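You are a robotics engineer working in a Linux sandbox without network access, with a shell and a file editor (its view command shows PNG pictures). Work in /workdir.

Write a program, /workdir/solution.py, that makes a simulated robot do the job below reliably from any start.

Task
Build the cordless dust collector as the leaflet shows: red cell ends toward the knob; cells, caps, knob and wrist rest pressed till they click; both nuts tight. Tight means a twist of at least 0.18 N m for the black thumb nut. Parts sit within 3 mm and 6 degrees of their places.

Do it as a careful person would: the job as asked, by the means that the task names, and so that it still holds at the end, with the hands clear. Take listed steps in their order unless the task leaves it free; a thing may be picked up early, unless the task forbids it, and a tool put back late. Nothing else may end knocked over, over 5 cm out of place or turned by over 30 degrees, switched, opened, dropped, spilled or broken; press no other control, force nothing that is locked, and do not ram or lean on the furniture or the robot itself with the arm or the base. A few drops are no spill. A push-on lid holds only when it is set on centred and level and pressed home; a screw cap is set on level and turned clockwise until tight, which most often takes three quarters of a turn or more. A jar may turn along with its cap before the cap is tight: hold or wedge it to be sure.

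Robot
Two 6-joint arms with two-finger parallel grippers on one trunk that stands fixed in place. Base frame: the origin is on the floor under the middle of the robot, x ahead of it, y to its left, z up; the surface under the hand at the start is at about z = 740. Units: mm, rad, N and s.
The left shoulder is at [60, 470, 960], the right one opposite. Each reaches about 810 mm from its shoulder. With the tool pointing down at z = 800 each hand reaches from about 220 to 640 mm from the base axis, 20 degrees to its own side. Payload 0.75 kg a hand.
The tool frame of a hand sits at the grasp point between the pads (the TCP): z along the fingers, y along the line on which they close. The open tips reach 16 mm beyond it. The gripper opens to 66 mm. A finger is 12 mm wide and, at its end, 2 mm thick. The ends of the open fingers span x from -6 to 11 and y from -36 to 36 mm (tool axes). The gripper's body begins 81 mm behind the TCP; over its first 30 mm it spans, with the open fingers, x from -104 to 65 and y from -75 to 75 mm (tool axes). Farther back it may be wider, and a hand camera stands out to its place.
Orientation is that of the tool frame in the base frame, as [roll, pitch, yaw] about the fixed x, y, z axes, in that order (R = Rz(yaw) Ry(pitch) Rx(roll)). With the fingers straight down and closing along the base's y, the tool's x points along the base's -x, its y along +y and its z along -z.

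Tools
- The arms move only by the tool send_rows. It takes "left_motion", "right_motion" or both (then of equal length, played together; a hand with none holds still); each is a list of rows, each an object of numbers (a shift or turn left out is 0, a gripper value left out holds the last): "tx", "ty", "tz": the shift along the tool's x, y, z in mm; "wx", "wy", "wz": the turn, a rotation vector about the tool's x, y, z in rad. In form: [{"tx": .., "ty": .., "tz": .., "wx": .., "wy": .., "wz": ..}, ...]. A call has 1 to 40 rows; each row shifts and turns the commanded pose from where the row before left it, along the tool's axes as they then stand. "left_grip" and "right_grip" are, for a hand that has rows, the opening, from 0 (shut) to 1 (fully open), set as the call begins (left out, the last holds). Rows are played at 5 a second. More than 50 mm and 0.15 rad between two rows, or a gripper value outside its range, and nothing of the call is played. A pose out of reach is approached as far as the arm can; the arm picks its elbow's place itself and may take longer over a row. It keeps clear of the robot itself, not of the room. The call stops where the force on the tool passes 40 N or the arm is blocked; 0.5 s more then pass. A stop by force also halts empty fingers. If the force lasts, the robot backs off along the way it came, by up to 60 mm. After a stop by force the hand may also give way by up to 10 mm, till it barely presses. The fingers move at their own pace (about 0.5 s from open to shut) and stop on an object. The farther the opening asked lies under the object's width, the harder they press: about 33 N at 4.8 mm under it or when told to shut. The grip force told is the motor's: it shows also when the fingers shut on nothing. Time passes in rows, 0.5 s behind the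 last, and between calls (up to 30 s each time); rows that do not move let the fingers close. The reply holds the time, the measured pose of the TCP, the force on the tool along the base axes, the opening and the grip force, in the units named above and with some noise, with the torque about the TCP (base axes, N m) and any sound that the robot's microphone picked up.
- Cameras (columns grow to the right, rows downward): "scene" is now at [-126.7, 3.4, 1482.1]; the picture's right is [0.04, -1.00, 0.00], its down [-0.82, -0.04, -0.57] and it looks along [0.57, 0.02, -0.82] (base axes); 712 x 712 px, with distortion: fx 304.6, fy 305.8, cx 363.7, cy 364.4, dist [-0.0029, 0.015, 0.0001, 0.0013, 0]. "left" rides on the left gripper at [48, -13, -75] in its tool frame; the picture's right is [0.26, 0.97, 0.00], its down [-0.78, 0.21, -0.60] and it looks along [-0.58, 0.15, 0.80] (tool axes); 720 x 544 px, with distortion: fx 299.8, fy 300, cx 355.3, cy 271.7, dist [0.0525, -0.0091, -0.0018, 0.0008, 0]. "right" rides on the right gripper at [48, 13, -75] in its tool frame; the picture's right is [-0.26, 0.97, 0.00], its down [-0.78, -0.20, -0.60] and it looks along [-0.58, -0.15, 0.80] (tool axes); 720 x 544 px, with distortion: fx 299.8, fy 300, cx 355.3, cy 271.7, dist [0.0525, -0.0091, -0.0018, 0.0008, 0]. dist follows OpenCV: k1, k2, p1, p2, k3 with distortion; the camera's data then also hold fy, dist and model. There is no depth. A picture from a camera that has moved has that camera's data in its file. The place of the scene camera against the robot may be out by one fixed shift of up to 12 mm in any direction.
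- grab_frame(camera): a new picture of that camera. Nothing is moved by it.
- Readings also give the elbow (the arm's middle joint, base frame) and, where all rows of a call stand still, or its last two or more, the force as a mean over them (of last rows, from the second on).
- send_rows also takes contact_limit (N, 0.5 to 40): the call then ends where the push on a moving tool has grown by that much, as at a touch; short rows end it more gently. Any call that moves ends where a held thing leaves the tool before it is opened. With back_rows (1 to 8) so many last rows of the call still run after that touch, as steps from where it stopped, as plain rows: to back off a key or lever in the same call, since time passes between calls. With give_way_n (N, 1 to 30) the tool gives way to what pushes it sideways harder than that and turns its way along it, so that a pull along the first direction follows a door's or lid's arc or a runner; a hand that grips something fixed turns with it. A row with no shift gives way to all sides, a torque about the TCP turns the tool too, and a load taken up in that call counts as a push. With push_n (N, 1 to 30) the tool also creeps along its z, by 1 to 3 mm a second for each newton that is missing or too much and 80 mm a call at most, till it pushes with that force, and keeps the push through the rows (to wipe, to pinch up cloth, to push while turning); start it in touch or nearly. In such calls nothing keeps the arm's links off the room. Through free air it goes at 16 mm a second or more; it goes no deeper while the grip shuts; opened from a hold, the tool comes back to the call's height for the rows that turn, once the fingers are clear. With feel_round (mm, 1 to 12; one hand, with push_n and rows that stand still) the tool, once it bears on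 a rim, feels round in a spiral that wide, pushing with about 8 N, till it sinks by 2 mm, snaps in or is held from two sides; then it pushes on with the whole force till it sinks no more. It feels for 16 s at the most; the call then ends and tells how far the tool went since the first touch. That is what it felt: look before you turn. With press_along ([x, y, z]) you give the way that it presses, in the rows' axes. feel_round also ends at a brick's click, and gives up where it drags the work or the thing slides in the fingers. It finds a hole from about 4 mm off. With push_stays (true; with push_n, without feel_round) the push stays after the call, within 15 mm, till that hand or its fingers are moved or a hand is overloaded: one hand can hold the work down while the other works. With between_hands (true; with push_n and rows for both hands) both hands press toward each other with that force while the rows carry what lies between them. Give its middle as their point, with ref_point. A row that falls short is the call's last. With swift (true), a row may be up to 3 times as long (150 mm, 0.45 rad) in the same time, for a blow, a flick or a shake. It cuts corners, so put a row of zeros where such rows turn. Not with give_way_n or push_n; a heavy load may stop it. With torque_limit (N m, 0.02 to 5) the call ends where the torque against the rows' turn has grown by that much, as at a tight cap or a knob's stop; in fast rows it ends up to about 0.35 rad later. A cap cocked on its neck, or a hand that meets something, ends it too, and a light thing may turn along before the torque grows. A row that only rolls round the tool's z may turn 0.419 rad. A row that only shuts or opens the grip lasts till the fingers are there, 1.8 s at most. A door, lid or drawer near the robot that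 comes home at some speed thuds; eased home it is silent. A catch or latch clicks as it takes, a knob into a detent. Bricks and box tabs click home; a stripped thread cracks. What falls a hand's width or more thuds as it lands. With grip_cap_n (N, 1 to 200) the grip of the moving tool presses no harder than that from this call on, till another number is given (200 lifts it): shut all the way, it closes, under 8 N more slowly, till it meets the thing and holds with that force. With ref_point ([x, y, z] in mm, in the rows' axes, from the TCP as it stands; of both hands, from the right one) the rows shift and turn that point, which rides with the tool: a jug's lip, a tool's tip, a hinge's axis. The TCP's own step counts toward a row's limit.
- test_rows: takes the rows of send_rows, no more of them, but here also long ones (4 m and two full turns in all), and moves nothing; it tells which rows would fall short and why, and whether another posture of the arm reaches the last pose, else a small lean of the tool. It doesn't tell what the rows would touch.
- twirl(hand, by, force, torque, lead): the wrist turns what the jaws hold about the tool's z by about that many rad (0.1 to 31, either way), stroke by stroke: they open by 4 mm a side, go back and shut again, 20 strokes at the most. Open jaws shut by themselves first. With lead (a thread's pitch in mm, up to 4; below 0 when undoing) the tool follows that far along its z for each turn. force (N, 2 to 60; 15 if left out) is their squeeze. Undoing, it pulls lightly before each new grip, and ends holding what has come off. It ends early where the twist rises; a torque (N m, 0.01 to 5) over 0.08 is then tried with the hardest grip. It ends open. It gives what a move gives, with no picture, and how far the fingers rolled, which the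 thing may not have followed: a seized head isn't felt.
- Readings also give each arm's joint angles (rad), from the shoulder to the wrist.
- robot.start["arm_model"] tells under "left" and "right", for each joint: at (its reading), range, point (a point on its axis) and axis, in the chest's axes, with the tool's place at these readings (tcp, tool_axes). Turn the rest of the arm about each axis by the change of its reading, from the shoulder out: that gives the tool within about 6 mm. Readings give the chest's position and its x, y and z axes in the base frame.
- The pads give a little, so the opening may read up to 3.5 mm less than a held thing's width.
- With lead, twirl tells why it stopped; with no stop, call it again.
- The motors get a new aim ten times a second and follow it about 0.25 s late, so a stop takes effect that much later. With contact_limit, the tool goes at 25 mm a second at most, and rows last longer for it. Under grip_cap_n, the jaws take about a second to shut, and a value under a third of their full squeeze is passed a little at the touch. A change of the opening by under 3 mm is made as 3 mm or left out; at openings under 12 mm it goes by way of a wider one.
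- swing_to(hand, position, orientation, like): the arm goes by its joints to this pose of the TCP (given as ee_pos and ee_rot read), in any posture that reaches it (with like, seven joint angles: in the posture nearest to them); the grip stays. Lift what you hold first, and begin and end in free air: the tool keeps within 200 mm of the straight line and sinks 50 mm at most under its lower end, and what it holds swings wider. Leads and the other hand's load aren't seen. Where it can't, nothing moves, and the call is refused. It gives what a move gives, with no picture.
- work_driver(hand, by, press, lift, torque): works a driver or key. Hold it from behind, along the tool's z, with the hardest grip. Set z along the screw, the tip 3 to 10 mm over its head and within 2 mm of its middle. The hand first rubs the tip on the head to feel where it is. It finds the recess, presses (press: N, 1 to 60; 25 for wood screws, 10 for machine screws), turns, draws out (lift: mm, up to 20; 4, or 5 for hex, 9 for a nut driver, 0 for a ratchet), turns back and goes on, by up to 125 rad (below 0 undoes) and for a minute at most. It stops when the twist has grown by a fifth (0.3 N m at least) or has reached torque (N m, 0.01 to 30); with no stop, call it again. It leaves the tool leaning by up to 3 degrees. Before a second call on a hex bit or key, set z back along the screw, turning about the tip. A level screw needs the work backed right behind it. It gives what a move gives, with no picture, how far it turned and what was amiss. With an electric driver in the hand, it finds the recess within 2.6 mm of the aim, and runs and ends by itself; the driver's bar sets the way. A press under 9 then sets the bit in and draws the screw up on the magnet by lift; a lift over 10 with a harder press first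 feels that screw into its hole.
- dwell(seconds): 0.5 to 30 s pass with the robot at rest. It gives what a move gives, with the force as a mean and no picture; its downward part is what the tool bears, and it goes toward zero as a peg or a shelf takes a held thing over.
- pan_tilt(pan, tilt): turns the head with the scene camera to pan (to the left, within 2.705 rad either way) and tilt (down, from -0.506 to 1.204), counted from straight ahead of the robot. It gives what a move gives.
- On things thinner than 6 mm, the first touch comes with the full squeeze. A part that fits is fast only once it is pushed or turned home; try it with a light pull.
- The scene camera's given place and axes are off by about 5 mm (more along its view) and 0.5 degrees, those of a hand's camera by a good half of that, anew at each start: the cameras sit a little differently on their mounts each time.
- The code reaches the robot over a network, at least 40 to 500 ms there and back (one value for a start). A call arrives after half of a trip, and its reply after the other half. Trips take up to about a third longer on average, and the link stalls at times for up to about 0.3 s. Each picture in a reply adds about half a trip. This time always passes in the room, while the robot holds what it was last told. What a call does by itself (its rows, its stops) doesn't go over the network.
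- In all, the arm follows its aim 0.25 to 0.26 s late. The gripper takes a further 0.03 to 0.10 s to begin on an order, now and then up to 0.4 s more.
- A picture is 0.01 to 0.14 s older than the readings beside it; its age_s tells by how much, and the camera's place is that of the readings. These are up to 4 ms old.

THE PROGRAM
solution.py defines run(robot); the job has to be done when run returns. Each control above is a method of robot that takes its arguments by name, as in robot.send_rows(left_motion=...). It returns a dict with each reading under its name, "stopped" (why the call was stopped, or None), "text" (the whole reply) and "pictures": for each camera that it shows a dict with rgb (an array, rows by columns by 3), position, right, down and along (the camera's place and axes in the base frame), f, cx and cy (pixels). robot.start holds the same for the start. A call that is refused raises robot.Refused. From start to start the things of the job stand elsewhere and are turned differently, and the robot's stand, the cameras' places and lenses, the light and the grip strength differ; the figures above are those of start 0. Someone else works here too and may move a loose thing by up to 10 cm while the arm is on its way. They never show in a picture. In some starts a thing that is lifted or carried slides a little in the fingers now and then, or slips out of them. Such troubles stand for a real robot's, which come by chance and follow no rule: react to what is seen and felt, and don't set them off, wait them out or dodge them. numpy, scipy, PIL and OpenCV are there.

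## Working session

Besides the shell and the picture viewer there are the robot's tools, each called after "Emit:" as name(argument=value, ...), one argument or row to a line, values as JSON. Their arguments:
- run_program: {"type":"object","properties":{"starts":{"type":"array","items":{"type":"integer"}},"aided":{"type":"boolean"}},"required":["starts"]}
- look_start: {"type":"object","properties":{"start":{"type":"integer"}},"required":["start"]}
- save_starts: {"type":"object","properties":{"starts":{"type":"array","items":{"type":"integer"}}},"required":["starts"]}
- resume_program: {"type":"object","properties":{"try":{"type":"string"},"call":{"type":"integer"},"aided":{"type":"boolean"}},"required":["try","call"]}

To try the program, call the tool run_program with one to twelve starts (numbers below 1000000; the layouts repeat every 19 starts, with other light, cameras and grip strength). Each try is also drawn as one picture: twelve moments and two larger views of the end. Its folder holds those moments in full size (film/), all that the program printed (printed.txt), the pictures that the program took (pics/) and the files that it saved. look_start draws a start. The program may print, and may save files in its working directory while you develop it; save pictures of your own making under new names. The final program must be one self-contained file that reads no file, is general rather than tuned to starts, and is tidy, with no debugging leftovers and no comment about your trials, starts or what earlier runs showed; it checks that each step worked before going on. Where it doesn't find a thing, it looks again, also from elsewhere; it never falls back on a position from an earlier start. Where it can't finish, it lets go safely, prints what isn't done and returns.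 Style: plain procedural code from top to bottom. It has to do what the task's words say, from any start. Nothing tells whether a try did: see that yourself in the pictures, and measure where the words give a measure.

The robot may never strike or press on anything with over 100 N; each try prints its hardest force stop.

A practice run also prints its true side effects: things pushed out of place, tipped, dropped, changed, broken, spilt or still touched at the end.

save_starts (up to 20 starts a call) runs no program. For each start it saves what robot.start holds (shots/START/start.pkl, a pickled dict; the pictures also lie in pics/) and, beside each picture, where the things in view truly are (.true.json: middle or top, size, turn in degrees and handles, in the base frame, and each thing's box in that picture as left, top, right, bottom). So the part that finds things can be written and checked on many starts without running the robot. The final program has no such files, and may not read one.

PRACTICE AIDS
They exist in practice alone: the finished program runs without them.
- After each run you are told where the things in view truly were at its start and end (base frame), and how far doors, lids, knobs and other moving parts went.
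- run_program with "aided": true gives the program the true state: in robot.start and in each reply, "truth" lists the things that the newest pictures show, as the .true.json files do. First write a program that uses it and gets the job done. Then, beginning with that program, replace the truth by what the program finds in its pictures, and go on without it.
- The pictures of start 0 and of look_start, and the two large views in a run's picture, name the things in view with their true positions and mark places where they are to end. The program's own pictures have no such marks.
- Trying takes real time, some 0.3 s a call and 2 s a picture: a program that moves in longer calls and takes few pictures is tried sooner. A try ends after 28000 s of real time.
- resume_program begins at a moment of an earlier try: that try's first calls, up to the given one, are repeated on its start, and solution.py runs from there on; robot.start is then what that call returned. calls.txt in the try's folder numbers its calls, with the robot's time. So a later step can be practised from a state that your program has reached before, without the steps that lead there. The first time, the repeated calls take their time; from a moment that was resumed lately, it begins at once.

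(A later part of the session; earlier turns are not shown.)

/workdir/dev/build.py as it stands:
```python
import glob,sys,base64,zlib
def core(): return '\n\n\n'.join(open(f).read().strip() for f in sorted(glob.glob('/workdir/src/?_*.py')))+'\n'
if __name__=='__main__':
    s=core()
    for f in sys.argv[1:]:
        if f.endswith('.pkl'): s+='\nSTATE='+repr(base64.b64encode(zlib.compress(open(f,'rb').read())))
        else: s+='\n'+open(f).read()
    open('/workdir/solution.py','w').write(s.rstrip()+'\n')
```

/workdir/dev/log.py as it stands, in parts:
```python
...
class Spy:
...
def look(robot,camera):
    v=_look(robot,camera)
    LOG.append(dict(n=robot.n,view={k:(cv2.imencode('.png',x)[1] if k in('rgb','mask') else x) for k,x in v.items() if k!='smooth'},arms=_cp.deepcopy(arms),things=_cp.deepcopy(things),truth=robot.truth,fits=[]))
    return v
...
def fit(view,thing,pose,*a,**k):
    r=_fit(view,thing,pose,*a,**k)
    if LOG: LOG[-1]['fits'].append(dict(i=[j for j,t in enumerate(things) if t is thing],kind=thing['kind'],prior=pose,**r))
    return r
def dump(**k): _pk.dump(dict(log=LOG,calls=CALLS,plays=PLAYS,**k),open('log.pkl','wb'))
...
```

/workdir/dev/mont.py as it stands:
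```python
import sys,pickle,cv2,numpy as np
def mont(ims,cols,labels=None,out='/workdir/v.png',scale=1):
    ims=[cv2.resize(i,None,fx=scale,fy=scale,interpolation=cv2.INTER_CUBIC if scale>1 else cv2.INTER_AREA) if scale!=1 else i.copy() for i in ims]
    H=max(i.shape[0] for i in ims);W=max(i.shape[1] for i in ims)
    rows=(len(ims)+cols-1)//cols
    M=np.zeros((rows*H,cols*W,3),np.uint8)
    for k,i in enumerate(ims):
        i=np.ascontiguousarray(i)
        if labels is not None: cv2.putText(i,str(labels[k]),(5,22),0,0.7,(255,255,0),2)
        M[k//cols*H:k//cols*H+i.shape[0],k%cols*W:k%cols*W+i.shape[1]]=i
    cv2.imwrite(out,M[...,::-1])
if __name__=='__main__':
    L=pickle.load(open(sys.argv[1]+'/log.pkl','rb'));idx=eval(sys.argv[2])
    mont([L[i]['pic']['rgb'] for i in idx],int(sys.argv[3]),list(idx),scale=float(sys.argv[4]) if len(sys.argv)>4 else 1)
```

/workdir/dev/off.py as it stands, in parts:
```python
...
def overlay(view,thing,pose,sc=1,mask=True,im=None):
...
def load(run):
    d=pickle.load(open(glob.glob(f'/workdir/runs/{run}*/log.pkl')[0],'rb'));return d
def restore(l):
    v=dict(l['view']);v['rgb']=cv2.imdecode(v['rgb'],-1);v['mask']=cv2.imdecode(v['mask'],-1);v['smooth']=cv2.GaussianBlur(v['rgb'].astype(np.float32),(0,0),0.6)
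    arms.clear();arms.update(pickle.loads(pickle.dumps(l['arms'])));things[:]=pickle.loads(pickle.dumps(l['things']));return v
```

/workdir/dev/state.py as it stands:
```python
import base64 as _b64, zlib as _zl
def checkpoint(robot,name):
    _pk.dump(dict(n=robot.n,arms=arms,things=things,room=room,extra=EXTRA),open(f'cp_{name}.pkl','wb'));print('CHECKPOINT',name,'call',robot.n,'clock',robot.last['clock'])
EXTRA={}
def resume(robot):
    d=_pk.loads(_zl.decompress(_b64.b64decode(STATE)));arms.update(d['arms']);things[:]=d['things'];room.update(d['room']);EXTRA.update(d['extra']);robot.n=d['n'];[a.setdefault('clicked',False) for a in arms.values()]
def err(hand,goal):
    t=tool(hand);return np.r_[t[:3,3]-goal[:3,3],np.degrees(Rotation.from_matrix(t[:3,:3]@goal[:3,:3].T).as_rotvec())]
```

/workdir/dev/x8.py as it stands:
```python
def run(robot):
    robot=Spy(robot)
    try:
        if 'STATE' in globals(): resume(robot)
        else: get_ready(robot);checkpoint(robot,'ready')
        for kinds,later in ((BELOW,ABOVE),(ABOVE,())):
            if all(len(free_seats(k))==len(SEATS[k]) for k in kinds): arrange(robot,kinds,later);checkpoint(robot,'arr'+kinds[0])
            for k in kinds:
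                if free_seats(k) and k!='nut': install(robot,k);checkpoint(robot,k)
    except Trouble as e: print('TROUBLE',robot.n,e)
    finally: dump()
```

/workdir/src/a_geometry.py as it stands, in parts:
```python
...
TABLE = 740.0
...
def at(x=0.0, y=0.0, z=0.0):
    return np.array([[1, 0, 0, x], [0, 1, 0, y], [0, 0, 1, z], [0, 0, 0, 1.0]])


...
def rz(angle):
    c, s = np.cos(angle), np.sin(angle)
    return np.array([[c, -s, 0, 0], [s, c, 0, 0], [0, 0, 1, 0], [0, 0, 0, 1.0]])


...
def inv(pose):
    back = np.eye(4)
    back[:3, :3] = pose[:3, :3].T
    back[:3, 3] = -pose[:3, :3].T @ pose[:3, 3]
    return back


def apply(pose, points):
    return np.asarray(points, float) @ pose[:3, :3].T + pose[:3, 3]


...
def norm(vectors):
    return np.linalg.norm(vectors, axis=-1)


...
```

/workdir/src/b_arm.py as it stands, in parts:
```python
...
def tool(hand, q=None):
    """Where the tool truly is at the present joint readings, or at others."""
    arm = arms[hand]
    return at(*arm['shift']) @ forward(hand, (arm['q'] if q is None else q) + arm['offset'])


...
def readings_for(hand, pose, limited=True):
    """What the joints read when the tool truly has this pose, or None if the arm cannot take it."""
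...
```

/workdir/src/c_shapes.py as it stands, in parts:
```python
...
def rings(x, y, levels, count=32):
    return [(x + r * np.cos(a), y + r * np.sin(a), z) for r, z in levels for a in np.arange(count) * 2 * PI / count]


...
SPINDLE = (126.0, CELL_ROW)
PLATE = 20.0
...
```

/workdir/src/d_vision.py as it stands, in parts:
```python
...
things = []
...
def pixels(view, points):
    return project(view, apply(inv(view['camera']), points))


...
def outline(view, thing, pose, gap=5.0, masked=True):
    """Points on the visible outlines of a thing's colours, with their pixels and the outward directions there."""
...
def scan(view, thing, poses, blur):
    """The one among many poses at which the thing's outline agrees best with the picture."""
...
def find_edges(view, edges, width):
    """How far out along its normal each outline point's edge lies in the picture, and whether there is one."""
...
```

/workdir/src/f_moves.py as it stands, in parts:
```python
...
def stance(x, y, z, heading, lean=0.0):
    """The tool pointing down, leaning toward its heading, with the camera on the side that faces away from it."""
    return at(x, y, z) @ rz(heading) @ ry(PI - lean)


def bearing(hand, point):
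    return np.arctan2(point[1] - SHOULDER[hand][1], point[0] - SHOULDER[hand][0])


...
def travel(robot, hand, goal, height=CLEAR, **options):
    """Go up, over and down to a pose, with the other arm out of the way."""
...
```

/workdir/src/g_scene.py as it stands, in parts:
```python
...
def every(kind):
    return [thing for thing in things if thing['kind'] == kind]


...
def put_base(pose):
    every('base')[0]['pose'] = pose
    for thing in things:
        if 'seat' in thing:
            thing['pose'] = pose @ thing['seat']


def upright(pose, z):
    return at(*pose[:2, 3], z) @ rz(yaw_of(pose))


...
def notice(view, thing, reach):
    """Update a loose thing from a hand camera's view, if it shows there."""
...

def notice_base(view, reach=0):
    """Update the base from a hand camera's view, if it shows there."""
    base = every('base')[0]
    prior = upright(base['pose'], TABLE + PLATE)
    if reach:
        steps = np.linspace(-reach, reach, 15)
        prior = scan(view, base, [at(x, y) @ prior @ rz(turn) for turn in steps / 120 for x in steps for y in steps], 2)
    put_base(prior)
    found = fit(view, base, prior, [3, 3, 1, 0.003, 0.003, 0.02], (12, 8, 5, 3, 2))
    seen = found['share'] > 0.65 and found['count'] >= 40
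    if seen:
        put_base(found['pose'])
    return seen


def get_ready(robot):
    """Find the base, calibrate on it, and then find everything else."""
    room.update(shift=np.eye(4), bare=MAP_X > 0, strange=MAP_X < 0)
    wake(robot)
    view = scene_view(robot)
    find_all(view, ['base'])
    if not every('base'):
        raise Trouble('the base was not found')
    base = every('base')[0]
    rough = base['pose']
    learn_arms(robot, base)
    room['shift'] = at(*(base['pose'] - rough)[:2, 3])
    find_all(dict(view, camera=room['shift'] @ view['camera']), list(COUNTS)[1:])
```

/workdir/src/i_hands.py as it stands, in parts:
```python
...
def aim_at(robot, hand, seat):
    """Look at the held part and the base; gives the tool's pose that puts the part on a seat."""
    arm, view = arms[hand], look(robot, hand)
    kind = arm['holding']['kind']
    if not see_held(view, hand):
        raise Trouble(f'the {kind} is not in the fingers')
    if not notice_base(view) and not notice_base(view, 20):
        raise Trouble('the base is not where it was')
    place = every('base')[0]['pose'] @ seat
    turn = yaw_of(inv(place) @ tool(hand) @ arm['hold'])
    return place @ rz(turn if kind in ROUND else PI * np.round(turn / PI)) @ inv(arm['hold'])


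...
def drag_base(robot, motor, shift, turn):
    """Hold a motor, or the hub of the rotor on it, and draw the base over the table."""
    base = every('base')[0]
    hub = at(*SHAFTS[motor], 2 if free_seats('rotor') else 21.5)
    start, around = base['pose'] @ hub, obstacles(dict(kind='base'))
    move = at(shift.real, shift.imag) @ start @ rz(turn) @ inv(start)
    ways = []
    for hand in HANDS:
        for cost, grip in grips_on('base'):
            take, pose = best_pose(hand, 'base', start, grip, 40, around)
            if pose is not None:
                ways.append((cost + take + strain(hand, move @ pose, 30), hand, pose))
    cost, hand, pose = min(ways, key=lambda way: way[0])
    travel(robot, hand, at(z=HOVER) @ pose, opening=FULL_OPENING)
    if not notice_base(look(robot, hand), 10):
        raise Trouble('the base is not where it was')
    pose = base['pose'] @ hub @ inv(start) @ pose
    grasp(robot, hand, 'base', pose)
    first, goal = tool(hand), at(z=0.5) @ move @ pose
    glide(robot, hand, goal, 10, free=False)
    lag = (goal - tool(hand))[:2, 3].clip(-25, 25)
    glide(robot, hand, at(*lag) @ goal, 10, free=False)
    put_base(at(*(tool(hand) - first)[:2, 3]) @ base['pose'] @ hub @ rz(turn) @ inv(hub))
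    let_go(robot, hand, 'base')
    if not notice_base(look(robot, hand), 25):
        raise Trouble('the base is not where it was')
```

View /workdir/v.png

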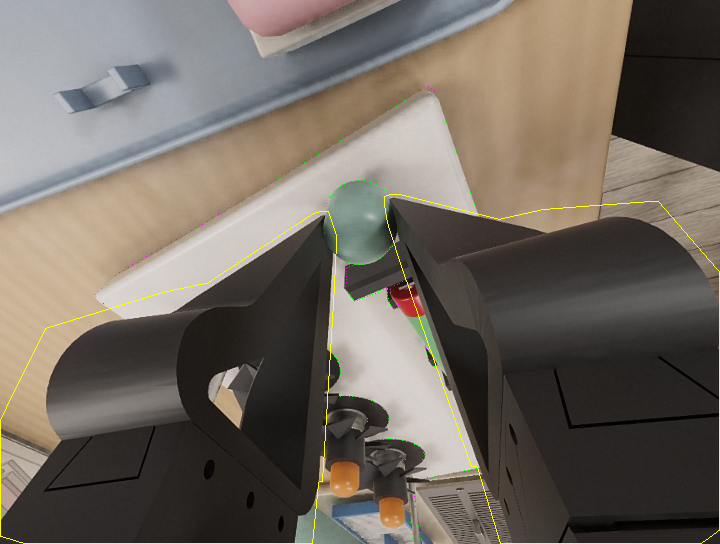

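```bash
cd /workdir; ls runs | tail; ls runs/019_start0 runs/018_start0; cat runs/019_start0/printed.txt; python3 -c "
import json
d=json.load(open('shots/0/pics/000_scene.true.json'))
for t in d['things']: print(t)
print([k for k in d if k!='things'])
"
```

```text
010_start0
011_start0
012_start0
013_start0
014_start0
015_start0
016_start0
017_start0
018_start0
019_start0
runs/018_start0:
calls.txt
cp_cell.pkl
film
film.png
log.pkl
pics
printed.txt
solution.py

runs/019_start0:
calls.txt
film
film.png
log.pkl
pics
printed.txt
solution.py
PLAN knob cost 0.1 right lean 0 [459.4 -357.0] -> [126.0 -54.0]
 grasp 380 [-0.6 -0.7 0.8 -0.2 0.1 0.0] 22.6
  base 0.67/97 [-1.4 -0.3 -0.1 0.1 0.0 -0.1]
  base 0.64/96 [-0.0 0.0 0.3 -0.1 -0.1 0.0]
  base 0.64/96 [0.0 0.0 0.0 0.0 0.0 0.0]
SETBACK 387 the base is not where it was
TROUBLE 387 still holding
{'name': 'collector base', 'centre': [431.0, 62.0, 793.0], 'size': [290.0, 180.0, 107.0], 'yaw': -88.0, 'tilt': 0, 'foot_top_z': [740.0, 847.0], 'box': [303, 319, 405, 379]}
{'name': 'fan rotor', 'centre': [539.0, -160.0, 753.0], 'size': [60.0, 62.0, 18.0], 'yaw': -90.0, 'tilt': 0, 'foot_top_z': [744.0, 762.0], 'box': [417, 322, 435, 336]}
{'name': 'fan rotor', 'centre': [538.0, -248.0, 753.0], 'size': [60.0, 62.0, 18.0], 'yaw': -90.0, 'tilt': 0, 'foot_top_z': [744.0, 762.0], 'box': [444, 322, 463, 337]}
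{'name': 'fan rotor', 'centre': [538.0, -336.0, 753.0], 'size': [60.0, 62.0, 18.0], 'yaw': -90.0, 'tilt': 0, 'foot_top_z': [744.0, 762.0], 'box': [472, 323, 492, 339]}
{'name': 'fan housing', 'centre': [543.0, 372.0, 780.0], 'size': [244.0, 85.0, 72.0], 'yaw': -88.0, 'tilt': 0, 'foot_top_z': [744.0, 816.0], 'box': [214, 297, 302, 333]}
{'name': 'pleated filter', 'centre': [431.0, 368.0, 764.0], 'size': [204.0, 75.0, 24.0], 'yaw': -88.0, 'tilt': 0, 'foot_top_z': [752.0, 776.0], 'box': [217, 336, 290, 359]}
{'name': 'collector grille', 'centre': [323.0, 365.0, 760.0], 'size': [244.0, 85.0, 17.0], 'yaw': -88.0, 'tilt': 0, 'foot_top_z': [752.0, 769.0], 'box': [199, 365, 291, 392]}
{'name': 'rotor cap', 'centre': [464.0, -140.0, 751.0], 'size': [18.0, 18.0, 14.0], 'yaw': -90.0, 'tilt': 0, 'foot_top_z': [744.0, 758.0], 'box': [418, 343, 424, 350]}
{'name': 'rotor cap', 'centre': [464.0, -183.0, 751.0], 'size': [18.0, 18.0, 14.0], 'yaw': -90.0, 'tilt': 0, 'foot_top_z': [744.0, 758.0], 'box': [432, 343, 438, 351]}
{'name': 'rotor cap', 'centre': [464.0, -226.0, 751.0], 'size': [18.0, 18.0, 14.0], 'yaw': -90.0, 'tilt': 0, 'foot_top_z': [744.0, 758.0], 'box': [446, 344, 453, 351]}
{'name': 'battery cell', 'centre': [392.0, -160.0, 757.0], 'size': [65.0, 18.0, 18.0], 'yaw': -90.0, 'tilt': 3, 'foot_top_z': [747.0, 766.0], 'box': [418, 361, 441, 368]}
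{'name': 'battery cell', 'centre': [392.0, -248.0, 757.0], 'size': [65.0, 18.0, 18.0], 'yaw': -90.0, 'tilt': 4, 'foot_top_z': [747.0, 767.0], 'box': [448, 362, 472, 369]}
{'name': 'battery cell', 'centre': [459.0, -413.0, 749.0], 'size': [65.0, 18.0, 18.0], 'yaw': 8.0, 'tilt': 0, 'foot_top_z': [740.0, 758.0], 'box': [504, 341, 519, 361]}
{'name': 'black thumb nut', 'centre': [366.0, -366.0, 751.0], 'size': [26.0, 26.0, 14.0], 'yaw': -24.0, 'tilt': 0, 'foot_top_z': [744.0, 758.0], 'box': [497, 371, 509, 381]}
{'name': 'black thumb nut', 'centre': [463.0, -313.0, 751.0], 'size': [26.0, 26.0, 14.0], 'yaw': -90.0, 'tilt': 0, 'foot_top_z': [744.0, 758.0], 'box': [473, 343, 484, 353]}
{'name': 'wrist rest', 'centre': [303.0, -247.0, 767.0], 'size': [244.0, 56.0, 46.0], 'yaw': -90.0, 'tilt': 0, 'foot_top_z': [744.0, 790.0], 'box': [418, 376, 514, 406]}
['time_s']
```

```bash
cd /workdir/dev; cat > t28.py <<'E'
from off import *
d=load('019');l=d['log'][-1];v=restore(l);f=l['fits'][-1];t=things[0];put_base(f['pose'])
e=outline(v,t,f['pose']);o,c=find_edges(v,e,4)
for p,s,k,oo,cc in zip(e['points'],e['spots'],e['colour'],o,c):
    if not cc or abs(oo)>1.2: print(p.round(0),s.round(0),k,round(oo,1),cc)
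im=overlay(v,t,f['pose'],3)
cv2.imwrite('/workdir/v.png',im[200:1100,250:1500,::-1])
E
python3 t28.py
```

```text
[145.  88. -20.] [119. 272.] white -1.7 False
[145.  85. -20.] [123. 270.] white -1.0 False
[145.  81. -20.] [128. 267.] white -1.6 False
[145.  77. -20.] [132. 264.] white -1.4 False
[145.  74. -20.] [137. 262.] white -0.9 False
[145.  70. -20.] [142. 259.] white -0.7 False
[145.  67. -20.] [146. 256.] white -1.4 False
[145.  63. -20.] [151. 253.] white -0.9 False
[145.  59. -20.] [156. 251.] white -1.1 False
[145.  56. -20.] [161. 248.] white -0.6 False
[145.  52. -20.] [166. 245.] white -1.3 False
[145.  49. -20.] [171. 242.] white -4.2 False
[145.  45. -20.] [176. 239.] white -1.4 False
[145.  41. -20.] [181. 236.] white -0.7 False
[145.  38. -20.] [186. 233.] white -1.4 False
[145.  34. -20.] [191. 230.] white 3.4 False
[145.  31. -20.] [196. 227.] white -1.2 False
[145.  27. -20.] [202. 224.] white -1.0 False
[145.  23. -20.] [207. 221.] white -0.2 False
[145.  20. -20.] [212. 217.] white -0.8 False
[145.  16. -20.] [218. 214.] white -0.6 False
[145.  13. -20.] [224. 211.] white -0.6 False
[145.   9. -20.] [229. 207.] white -1.2 False
[145.   5. -20.] [235. 204.] white -0.6 False
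[145.   2. -20.] [241. 201.] white -0.0 False
[145.  -5. -20.] [253. 193.] white -0.5 False
[145.  -9. -20.] [259. 190.] white -0.7 False
[145. -13. -20.] [265. 186.] white -0.4 False
[145. -16. -20.] [271. 182.] white -0.6 False
[-142.   26.    0.] [427. 477.] white -0.6 False
[145. -90.  -9.] [433.  90.] white -3.6 True
[145. -90. -18.] [428.  86.] white -3.9 False
[145.  90. -19.] [116. 274.] white -1.4 False
[11. 30.  0.] [336. 396.] dark 2.9 True
[ 77. -44.  12.] [399. 306.] dark -1.6 True
[ 92. -41.  16.] [377. 292.] dark -1.3 True
[ 92. -45.  16.] [386. 288.] dark -1.4 True
[ 92. -49.  16.] [395. 284.] dark 2.0 False
[ 92. -51.  16.] [400. 283.] dark 4.0 True
[ 92. -53.  16.] [404. 281.] dark 3.9 True
[-132.   37.   14.] [414. 494.] steel -2.0 True
[-132.   37.   20.] [415. 502.] steel -1.8 True
[-132.   37.   25.] [416. 511.] steel -2.4 True
[-132.   37.   31.] [417. 519.] steel -2.9 True
[-129.   43.   25.] [409. 510.] steel -2.1 True
[-129.   43.   36.] [411. 527.] steel 1.6 True
```

View /workdir/v.png

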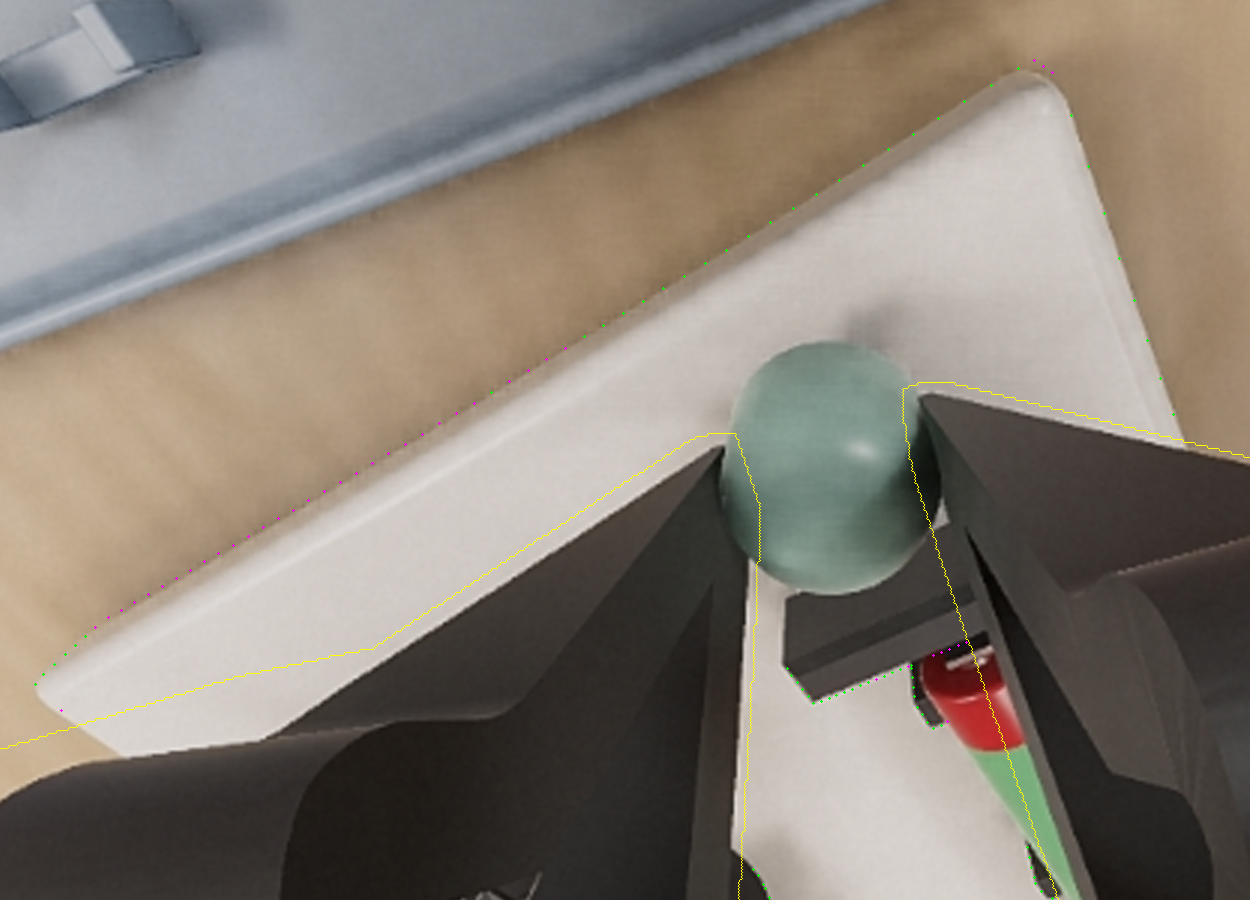

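```bash
cd /workdir; python3 - <<'E'
import re
p='src/g_scene.py';s=open(p).read()
a=s.index('def notice_base');b=s.index('def get_ready')
s=s[:a]+'''def notice_base(view, reach=20):
    """Update the base from a hand camera's view, if it shows there; where it fits badly, search within some reach."""
    base = every('base')[0]
    prior, steps = upright(base['pose'], TABLE + PLATE), np.linspace(-reach, reach, 15)
    put_base(prior)
    doubt, widths = [3, 3, 1, 0.003, 0.003, 0.02], (12, 8, 5, 3, 2)
    found = fit(view, base, prior, doubt, widths)
    if found['share'] < 0.8:
        put_base(scan(view, base, [at(x, y) @ prior @ rz(turn) for turn in steps / 120 for x in steps for y in steps], 2))
        found = max(found, fit(view, base, base['pose'], doubt, widths), key=lambda result: result['share'])
    seen = found['share'] > 0.5 and found['count'] >= 40
    put_base(found['pose'] if seen else prior)
    return seen


'''+s[b:]
open(p,'w').write(s)
p='src/i_hands.py';s=open(p).read()
s=s.replace("if not notice_base(view) and not notice_base(view, 20):","if not notice_base(view):")
s=s.replace("if not notice_base(look(robot, hand), 10):","if not notice_base(look(robot, hand)):")
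open(p,'w').write(s)
E
python3 dev/build.py dev/log.py dev/state.py dev/trace.py runs/018_start0/cp_cell.pkl dev/x8.py
```

```text
(no output)
```

Emit:
resume_program(
  try="018_start0",
  call=370,
)

```text
start 0: the program ran to its end; ended at 747 s after 96 calls; force stops 0; side effects: dust knob is still touched; picture: runs/020_start0/film.png
truly, at the start (base frame, mm): collector base middle [431.0, 62.0, 793.0], turned -88.0 degrees; fan rotor middle [539.0, -160.0, 753.0], turned -90.0 degrees; fan rotor middle [538.0, -248.0, 753.0], turned -90.0 degrees; fan rotor middle [538.0, -336.0, 753.0], turned -90.0 degrees; fan housing middle [543.0, 372.0, 780.0], turned -88.0 degrees; pleated filter middle [431.0, 368.0, 764.0], turned -88.0 degrees; collector grille middle [323.0, 365.0, 760.0], turned -88.0 degrees; rotor cap middle [464.0, -140.0, 751.0], turned -90.0 degrees; rotor cap middle [464.0, -183.0, 751.0], turned -90.0 degrees; rotor cap middle [464.0, -226.0, 751.0], turned -90.0 degrees; battery cell middle [392.0, -160.0, 757.0], turned -90.0 degrees; battery cell middle [392.0, -248.0, 757.0], turned -90.0 degrees; battery cell middle [459.0, -413.0, 749.0], turned 8.0 degrees; black thumb nut middle [366.0, -366.0, 751.0], turned -24.0 degrees; black thumb nut middle [463.0, -313.0, 751.0], turned -90.0 degrees; wrist rest middle [303.0, -247.0, 767.0], turned -90.0 degrees
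truly, at the end (base frame, mm): collector base middle [348.0, 57.0, 793.0], turned -80.0 degrees; fan rotor middle [384.0, 82.0, 781.0], turned -54.0 degrees; fan rotor middle [373.0, 149.0, 781.0], turned -107.0 degrees; fan rotor middle [396.0, 16.0, 781.0], turned -56.0 degrees; fan housing middle [543.0, 372.0, 780.0], turned -88.0 degrees; pleated filter middle [431.0, 368.0, 764.0], turned -88.0 degrees; collector grille middle [323.0, 365.0, 760.0], turned -88.0 degrees; rotor cap middle [397.0, 15.0, 798.0], turned -73.0 degrees; rotor cap middle [385.0, 82.0, 798.0], turned -65.0 degrees; rotor cap middle [373.0, 149.0, 798.0], turned -115.0 degrees; battery cell middle [279.0, 138.0, 773.0], turned -79.0 degrees; battery cell middle [292.0, 65.0, 773.0], turned -79.0 degrees; battery cell middle [305.0, -8.0, 773.0], turned -79.0 degrees; black thumb nut middle [364.0, -366.0, 751.0], turned -24.0 degrees; black thumb nut middle [462.0, -314.0, 751.0], turned -90.0 degrees; wrist rest middle [302.0, -248.0, 767.0], turned -90.0 degrees
PLAN knob cost 0.1 right lean 0 [459.4 -357.0] -> [126.0 -54.0]
 grasp 377 [0.9 -0.7 0.3 -0.3 0.1 0.7] 22.9
  base 0.74/111 [-3.6 0.1 -0.9 0.0 -0.1 -0.2]
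  base 0.67/99 [0.3 0.2 0.0 -0.0 0.0 -0.0]
  push 6 389 [-0.2 1.5 10.4] -> [-0.1 1.5 10.4] F [2.0 3.9 13.4]
  TEXT 390 the right : [0.1, 0.8, -1.0]
  base 0.77/120 [0.8 -0.5 0.2 -0.0 -0.1 0.2]
  base 0.65/102 [1.2 0.1 -0.1 0.1 0.3 -0.1]
  push 6 400 [1.3 2.6 11.2] -> [1.4 2.6 11.3] F [-2.1 -1.9 11.4]
  TEXT 401 the right : [0.1, 0.2, -0.2]
  base 0.70/112 [-1.9 0.2 0.3 -0.1 -0.2 0.1]
  base 0.64/97 [2.0 -0.0 0.1 0.0 0.2 -0.2]
  push 6 408 [2.1 1.1 11.3] -> [2.1 1.0 11.2] F [-0.5 1.1 11.4]
  TEXT 409 the right : [0.1, 0.2, -0.3]
  base 0.73/117 [-2.1 -0.1 -0.2 -0.1 -0.3 0.2]
  base 0.56/88 [-0.3 0.1 -0.4 -0.0 0.1 -0.3]
  push 6 418 [-0.4 -0.4 11.5] -> [-0.4 -0.3 11.3] F [-1.0 -2.1 16.0]
  TEXT 419 the right : [0.0, 0.1, -0.1]
  base 0.70/107 [-0.7 0.7 -1.0 0.0 0.1 -0.1]
  push 6 429 [0.2 0.4 11.9] -> [0.3 0.5 11.7] F [0.7 1.1 16.0]
  TEXT 430 the right : [-0.1, 0.1, -0.1]
  base 0.78/124 [0.8 -0.3 1.1 -0.0 -0.1 0.0]
  base 0.66/104 [1.8 -0.2 0.4 0.0 0.2 -0.1]
  push 6 440 [1.5 1.3 11.3] -> [1.5 1.2 11.2] F [1.2 1.9 13.7]
  TEXT 441 the right : [-0.1, 0.0, -0.1]
  base 0.73/116 [-2.0 0.3 -0.6 -0.0 -0.1 0.1]
  base 0.64/103 [2.1 -0.1 0.6 0.0 0.0 -0.1]
  push 6 451 [0.8 0.4 10.9] -> [0.8 0.3 10.9] F [2.4 3.0 14.1]
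  TEXT 452 the right : [0.0, 0.5, -0.7]
  base 0.71/116 [-1.9 0.2 -0.7 0.0 -0.1 0.1]
  base 0.68/106 [2.3 -0.4 0.3 -0.0 0.1 -0.1]
  push 6 462 [0.1 0.6 11.0] -> [0.1 0.6 10.9] F [0.6 2.6 14.6]
  TEXT 463 the right : [0.1, 0.1, -0.7]
  base 0.67/106 [-0.2 0.2 0.1 0.0 0.0 -0.0]
SETBACK 466 the knob does not go in
TROUBLE 466 still holding
```

```bash
cd /workdir/dev; cat > t29.py <<'E'
from off import *
ims=[]
for run in ('010','015','017','018','020'):
    try: d=load(run)
    except Exception as e: continue
    for i,l in enumerate(d['log']):
        if not l['view']['hand']: continue
        v=restore(l)
        fs=[f for f in l['fits'] if f['kind']=='base' and f['share']>.6]
        if not fs: continue
        B=fs[-1]['pose'];p=apply(B,[*SPINDLE,6]);loc=apply(inv(v['camera']),p);u=pixels(v,p)
        if loc[2]>20 and 30<u[0]<690 and 30<u[1]<510 and v['mask'][int(u[1]),int(u[0])]==0:
            ims.append((norm(loc),run,i,v,u,B))
ims.sort(key=lambda a:a[0]);out=[]
for dist,run,i,v,u,B in ims[:60:5]:
    h=int(300*16/dist);c=u.astype(int)
    im=cv2.resize(np.pad(v['rgb'],((60,60),(60,60),(0,0)))[c[1]-h+60:c[1]+h+60,c[0]-h+60:c[0]+h+60],(300,300),interpolation=cv2.INTER_CUBIC)
    for z in (0,10):
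        for q in pixels(v,apply(B,rings(*SPINDLE,[(3,z)],8))): cv2.circle(im,tuple(np.round((q+.5-(c-h))*150/h).astype(int)),1,(255,0,0),-1)
    cv2.putText(im,f'{run}/{i} {dist:.0f}',(2,12),0,.45,(0,0,255));out.append(im)
while len(out)%4: out.append(out[0]*0)
cv2.imwrite('/workdir/v.png',np.vstack([np.hstack(out[i:i+4]) for i in range(0,len(out),4)])[...,::-1])
E
python3 t29.py; ls /workdir/pics | head -20
```

```text
(no output)
```

View /workdir/v.png

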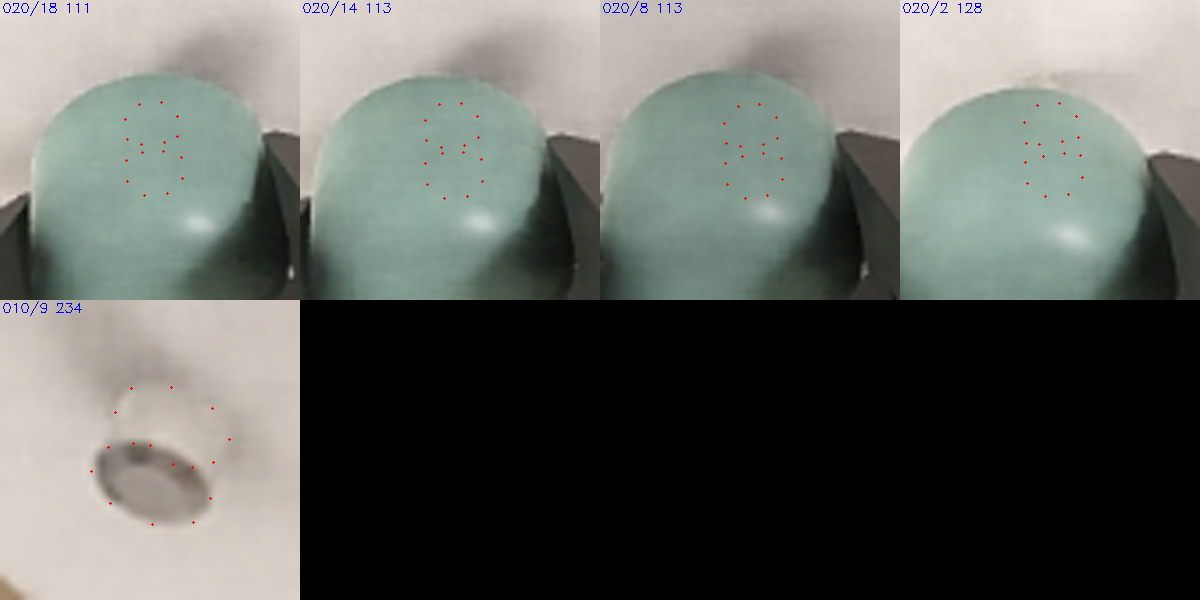

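```bash
cd /workdir; cat > dev/x9.py <<'E'
def run(robot):
    robot=Spy(robot)
    try:
        resume(robot)
        base=every('base')[0]
        for hand,pt in (('right',apply(base['pose'],[*SPINDLE,5])),('right',every('knob')[0]['pose'][:3,3]+[0,0,10])):
            for roll,h,lean in ((0,45,0),(-1.5,45,0),(1.5,45,0),(2.6,45,0),(0,50,.6),(2.8,50,-.5)):
                pose=stance(*pt,bearing(hand,pt),lean)@rz(roll)@at(x=0,z=-h)
                if readings_for(hand,pose) is None: continue
                travel(robot,hand,pose,TABLE+130,opening=66)
                v=look(robot,hand);notice_base(v)
    except Trouble as e: print('TROUBLE',robot.n,e)
    finally: dump()
E
python3 dev/build.py dev/log.py dev/state.py dev/trace.py runs/018_start0/cp_cell.pkl dev/x9.py
```

```text
(no output)
```

Emit:
resume_program(
  try="018_start0",
  call=370,
)

```text
start 0: the program ran to its end; ended at 583 s after 30 calls; force stops 0; side effects: none; picture: runs/021_start0/film.png
truly, at the start (base frame, mm): collector base middle [431.0, 62.0, 793.0], turned -88.0 degrees; fan rotor middle [539.0, -160.0, 753.0], turned -90.0 degrees; fan rotor middle [538.0, -248.0, 753.0], turned -90.0 degrees; fan rotor middle [538.0, -336.0, 753.0], turned -90.0 degrees; fan housing middle [543.0, 372.0, 780.0], turned -88.0 degrees; pleated filter middle [431.0, 368.0, 764.0], turned -88.0 degrees; collector grille middle [323.0, 365.0, 760.0], turned -88.0 degrees; rotor cap middle [464.0, -140.0, 751.0], turned -90.0 degrees; rotor cap middle [464.0, -183.0, 751.0], turned -90.0 degrees; rotor cap middle [464.0, -226.0, 751.0], turned -90.0 degrees; battery cell middle [392.0, -160.0, 757.0], turned -90.0 degrees; battery cell middle [392.0, -248.0, 757.0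], turned -90.0 degrees; battery cell middle [459.0, -413.0, 749.0], turned 8.0 degrees; black thumb nut middle [366.0, -366.0, 751.0], turned -24.0 degrees; black thumb nut middle [463.0, -313.0, 751.0], turned -90.0 degrees; wrist rest middle [303.0, -247.0, 767.0], turned -90.0 degrees
truly, at the end (base frame, mm): collector base middle [348.0, 57.0, 793.0], turned -80.0 degrees; fan rotor middle [384.0, 83.0, 781.0], turned -54.0 degrees; fan rotor middle [373.0, 150.0, 781.0], turned -107.0 degrees; fan rotor middle [396.0, 16.0, 781.0], turned -56.0 degrees; fan housing middle [543.0, 372.0, 780.0], turned -88.0 degrees; pleated filter middle [431.0, 368.0, 764.0], turned -88.0 degrees; collector grille middle [323.0, 365.0, 760.0], turned -88.0 degrees; rotor cap middle [397.0, 15.0, 798.0], turned -73.0 degrees; rotor cap middle [385.0, 82.0, 798.0], turned -65.0 degrees; rotor cap middle [373.0, 149.0, 798.0], turned -115.0 degrees; battery cell middle [279.0, 138.0, 773.0], turned -79.0 degrees; battery cell middle [292.0, 65.0, 773.0], turned -79.0 degrees; battery cell middle [305.0, -8.0, 773.0], turned -79.0 degrees; black thumb nut middle [364.0, -366.0, 751.0], turned -24.0 degrees; black thumb nut middle [462.0, -313.0, 751.0], turned -90.0 degrees; wrist rest middle [302.0, -248.0, 767.0], turned -90.0 degrees
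  base 0.78/210 [0.6 -0.6 0.4 -0.2 -0.3 0.0]
  base 0.67/84 [0.1 -0.3 -0.7 0.1 -0.1 0.2]
  base 0.00/0 [-0.0 0.0 0.8 -0.0 -0.1 0.0]
  base 0.00/0 [-0.0 -0.0 -0.8 -0.1 0.1 -0.0]
  base 0.00/0 [0.0 0.0 0.0 0.0 0.0 0.0]
  base 0.00/0 [0.0 0.0 0.0 0.0 0.0 0.0]
```

```bash
cd /workdir/dev; cat > t29.py <<'E'
from off import *
d=load('021');out=[]
for i,l in enumerate(d['log']):
    v=restore(l)
    fs=[f for f in l['fits'] if f['kind']=='base'];B=max(fs,key=lambda f:f['share'])['pose']
    K=every('knob')[0]['pose']
    p=apply(B,[*SPINDLE,6]);knob=norm(K[:3,3]-v['camera'][:3,3])<norm(p-v['camera'][:3,3])
    if knob:
        notice(v,every('knob')[0],18);p=every('knob')[0]['pose'][:3,3]+[0,0,10]
    dist=norm(p-v['camera'][:3,3]);u=pixels(v,p)
    h=int(300*(20 if knob else 13)/dist);c=u.astype(int)
    im=cv2.resize(np.pad(v['rgb'],((60,60),(60,60),(0,0)))[c[1]-h+60:c[1]+h+60,c[0]-h+60:c[0]+h+60],(300,300),interpolation=cv2.INTER_CUBIC)
    for z in () if knob else (0,10):
        for q in pixels(v,apply(B,rings(*SPINDLE,[(3,z)],8))): cv2.circle(im,tuple(np.round((q+.5-(c-h))*150/h).astype(int)),1,(255,0,0),-1)
    cv2.putText(im,f'{i} {dist:.0f}',(2,12),0,.45,(0,0,255));out.append(im)
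while len(out)%4: out.append(out[0]*0)
cv2.imwrite('/workdir/v.png',np.vstack([np.hstack(out[i:i+4]) for i in range(0,len(out),4)])[...,::-1])
E
python3 t29.py
```

```text
(no output)
```

View /workdir/v.png

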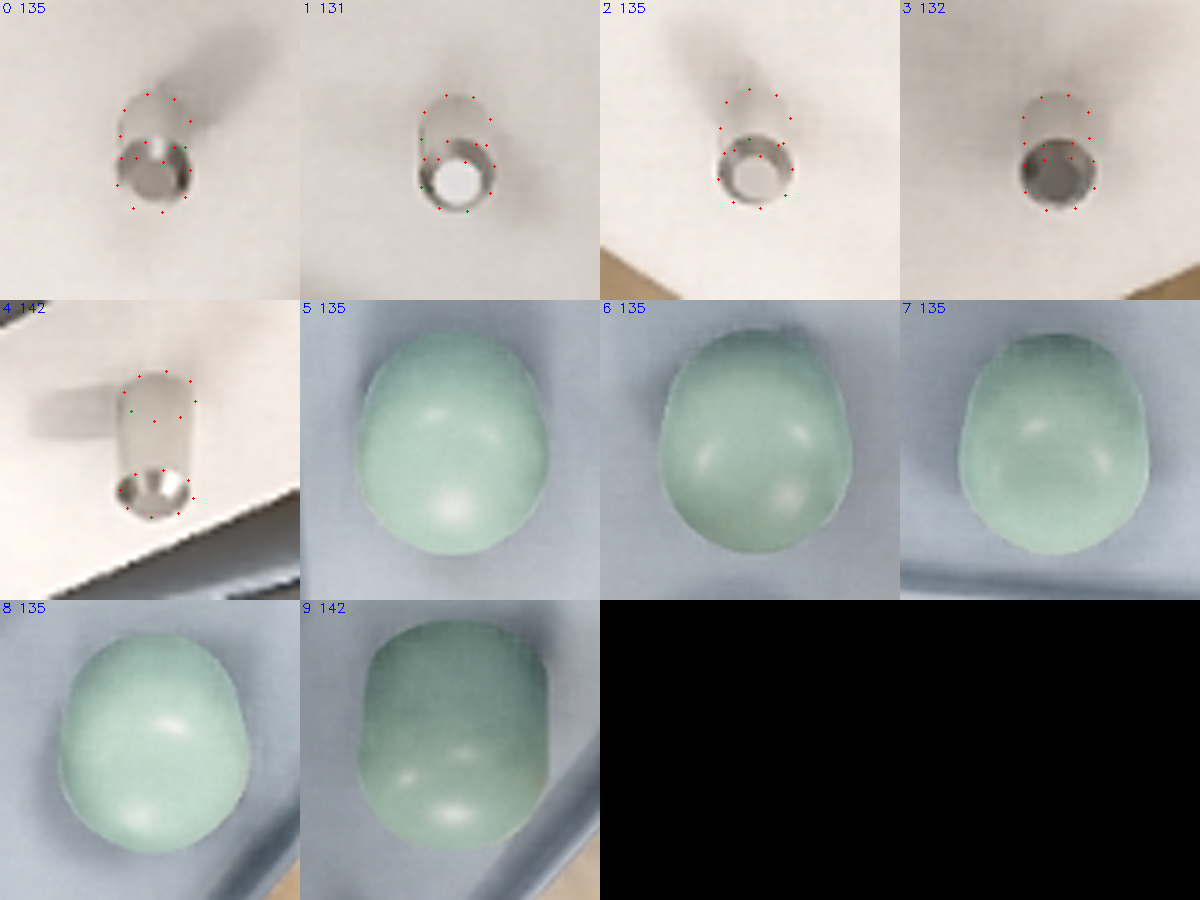

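```bash
cd /workdir/dev; cat > t30.py <<'E'
from off import *
d=load('020')
_KEYS=('clock','left_','right_','left j','right j','chest','head')
last=0
for c in d['calls']:
    r=c['reply']
    if 'clock' in r:
        if 'feel_round' in c['args']: print(c['n'],round(r['clock']-last,1),[l for l in r['text'].split('\n') if l.strip() and not l.startswith(_KEYS)],r['right_opening'])
        last=r['clock']
B0=max(load('021')['log'][0]['fits'],key=lambda f:f['share'])['pose']
for l in d['log']:
    fs=[f for f in l['fits'] if f['kind']=='base']
    if not fs: continue
    restore(l);B=max(fs,key=lambda f:f['share']);K=[f for f in l['fits'] if f['kind']=='knob'][0]
    print(l['n'],'spindle',apply(B['pose'],[*SPINDLE,0]),round(B['share'],2),'knob',K['pose'][:3,3],'hold',(inv(tool('right'))@K['pose'])[:3,3])
for l in load('021')['log'][:5]:
    print(apply(max(l['fits'],key=lambda f:f['share'])['pose'],[*SPINDLE,0]))
E
python3 t30.py
```

```text
390 16.8 ['the right tool went since the first touch: [0.1, 0.8, -1.0]'] 22.9
401 16.8 ['the right tool went since the first touch: [0.1, 0.2, -0.2]'] 22.9
409 16.8 ['the right tool went since the first touch: [0.1, 0.2, -0.3]'] 22.9
419 16.9 ['the right tool went since the first touch: [0.0, 0.1, -0.1]'] 22.9
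430 16.8 ['the right tool went since the first touch: [-0.1, 0.1, -0.1]'] 22.9
441 16.8 ['the right tool went since the first touch: [-0.1, 0.0, -0.1]'] 22.9
452 16.8 ['the right tool went since the first touch: [0.0, 0.5, -0.7]'] 22.9
463 16.8 ['the right tool went since the first touch: [0.1, 0.1, -0.7]'] 22.9
382 spindle [316.59 -73.94 759.07] 0.74 knob [318.69 -76.72 784.3 ] hold [ 3.98  0.35 20.27]
384 spindle [316.82 -74.15 759.08] 0.69 knob [320.73 -75.08 773.75] hold [ 3.95  0.36 20.34]
391 spindle [316.85 -75.09 759.54] 0.78 knob [316.85 -72.34 770.68] hold [ 4.82  0.31 19.35]
394 spindle [316.85 -76.15 758.77] 0.65 knob [316.89 -77.86 770.29] hold [ 4.99  0.43 18.88]
402 spindle [316.93 -74.26 759.45] 0.7 knob [318.96 -72.84 771.17] hold [ 5.1   0.38 18.87]
405 spindle [316.79 -76.15 759.07] 0.64 knob [316.68 -77.95 769.78] hold [ 5.06  0.47 18.73]
410 spindle [316.95 -74.24 759.5 ] 0.73 knob [319.77 -74.33 771.64] hold [ 5.13  0.45 18.62]
413 spindle [316.37 -73.74 758.84] 0.56 knob [319.11 -76.15 771.8 ] hold [ 5.13  0.43 18.65]
420 spindle [316.58 -74.32 759.37] 0.8 knob [316.06 -73.24 771.39] hold [ 5.19  0.42 18.56]
423 spindle [317.04 -73.47 758.17] 0.7 knob [317.66 -76.73 772.  ] hold [ 5.17  0.39 18.59]
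431 spindle [316.89 -74.31 759.48] 0.78 knob [317.66 -72.13 771.45] hold [ 5.42  0.4  18.12]
434 spindle [316.77 -76.04 759.52] 0.66 knob [316.77 -77.98 771.1 ] hold [ 5.46  0.47 17.83]
442 spindle [316.9  -74.06 759.1 ] 0.73 knob [318.85 -73.78 771.73] hold [ 5.37  0.36 18.02]
445 spindle [316.95 -76.11 759.52] 0.64 knob [316.94 -78.   771.38] hold [ 5.33  0.42 17.98]
453 spindle [317.01 -74.22 759.12] 0.71 knob [318.06 -75.08 771.27] hold [ 5.51  0.41 17.82]
456 spindle [316.81 -76.51 759.15] 0.68 knob [318.44 -75.92 771.49] hold [ 5.5   0.31 17.74]
464 spindle [316.94 -76.25 759.14] 0.67 knob [317.46 -75.09 770.8 ] hold [ 5.53  0.24 17.67]
[317.82 -77.02 758.78]
[317.3  -77.68 759.89]
[317.56 -77.34 759.79]
[317.49 -77.53 759.6 ]
[317.57 -77.72 759.02]
```

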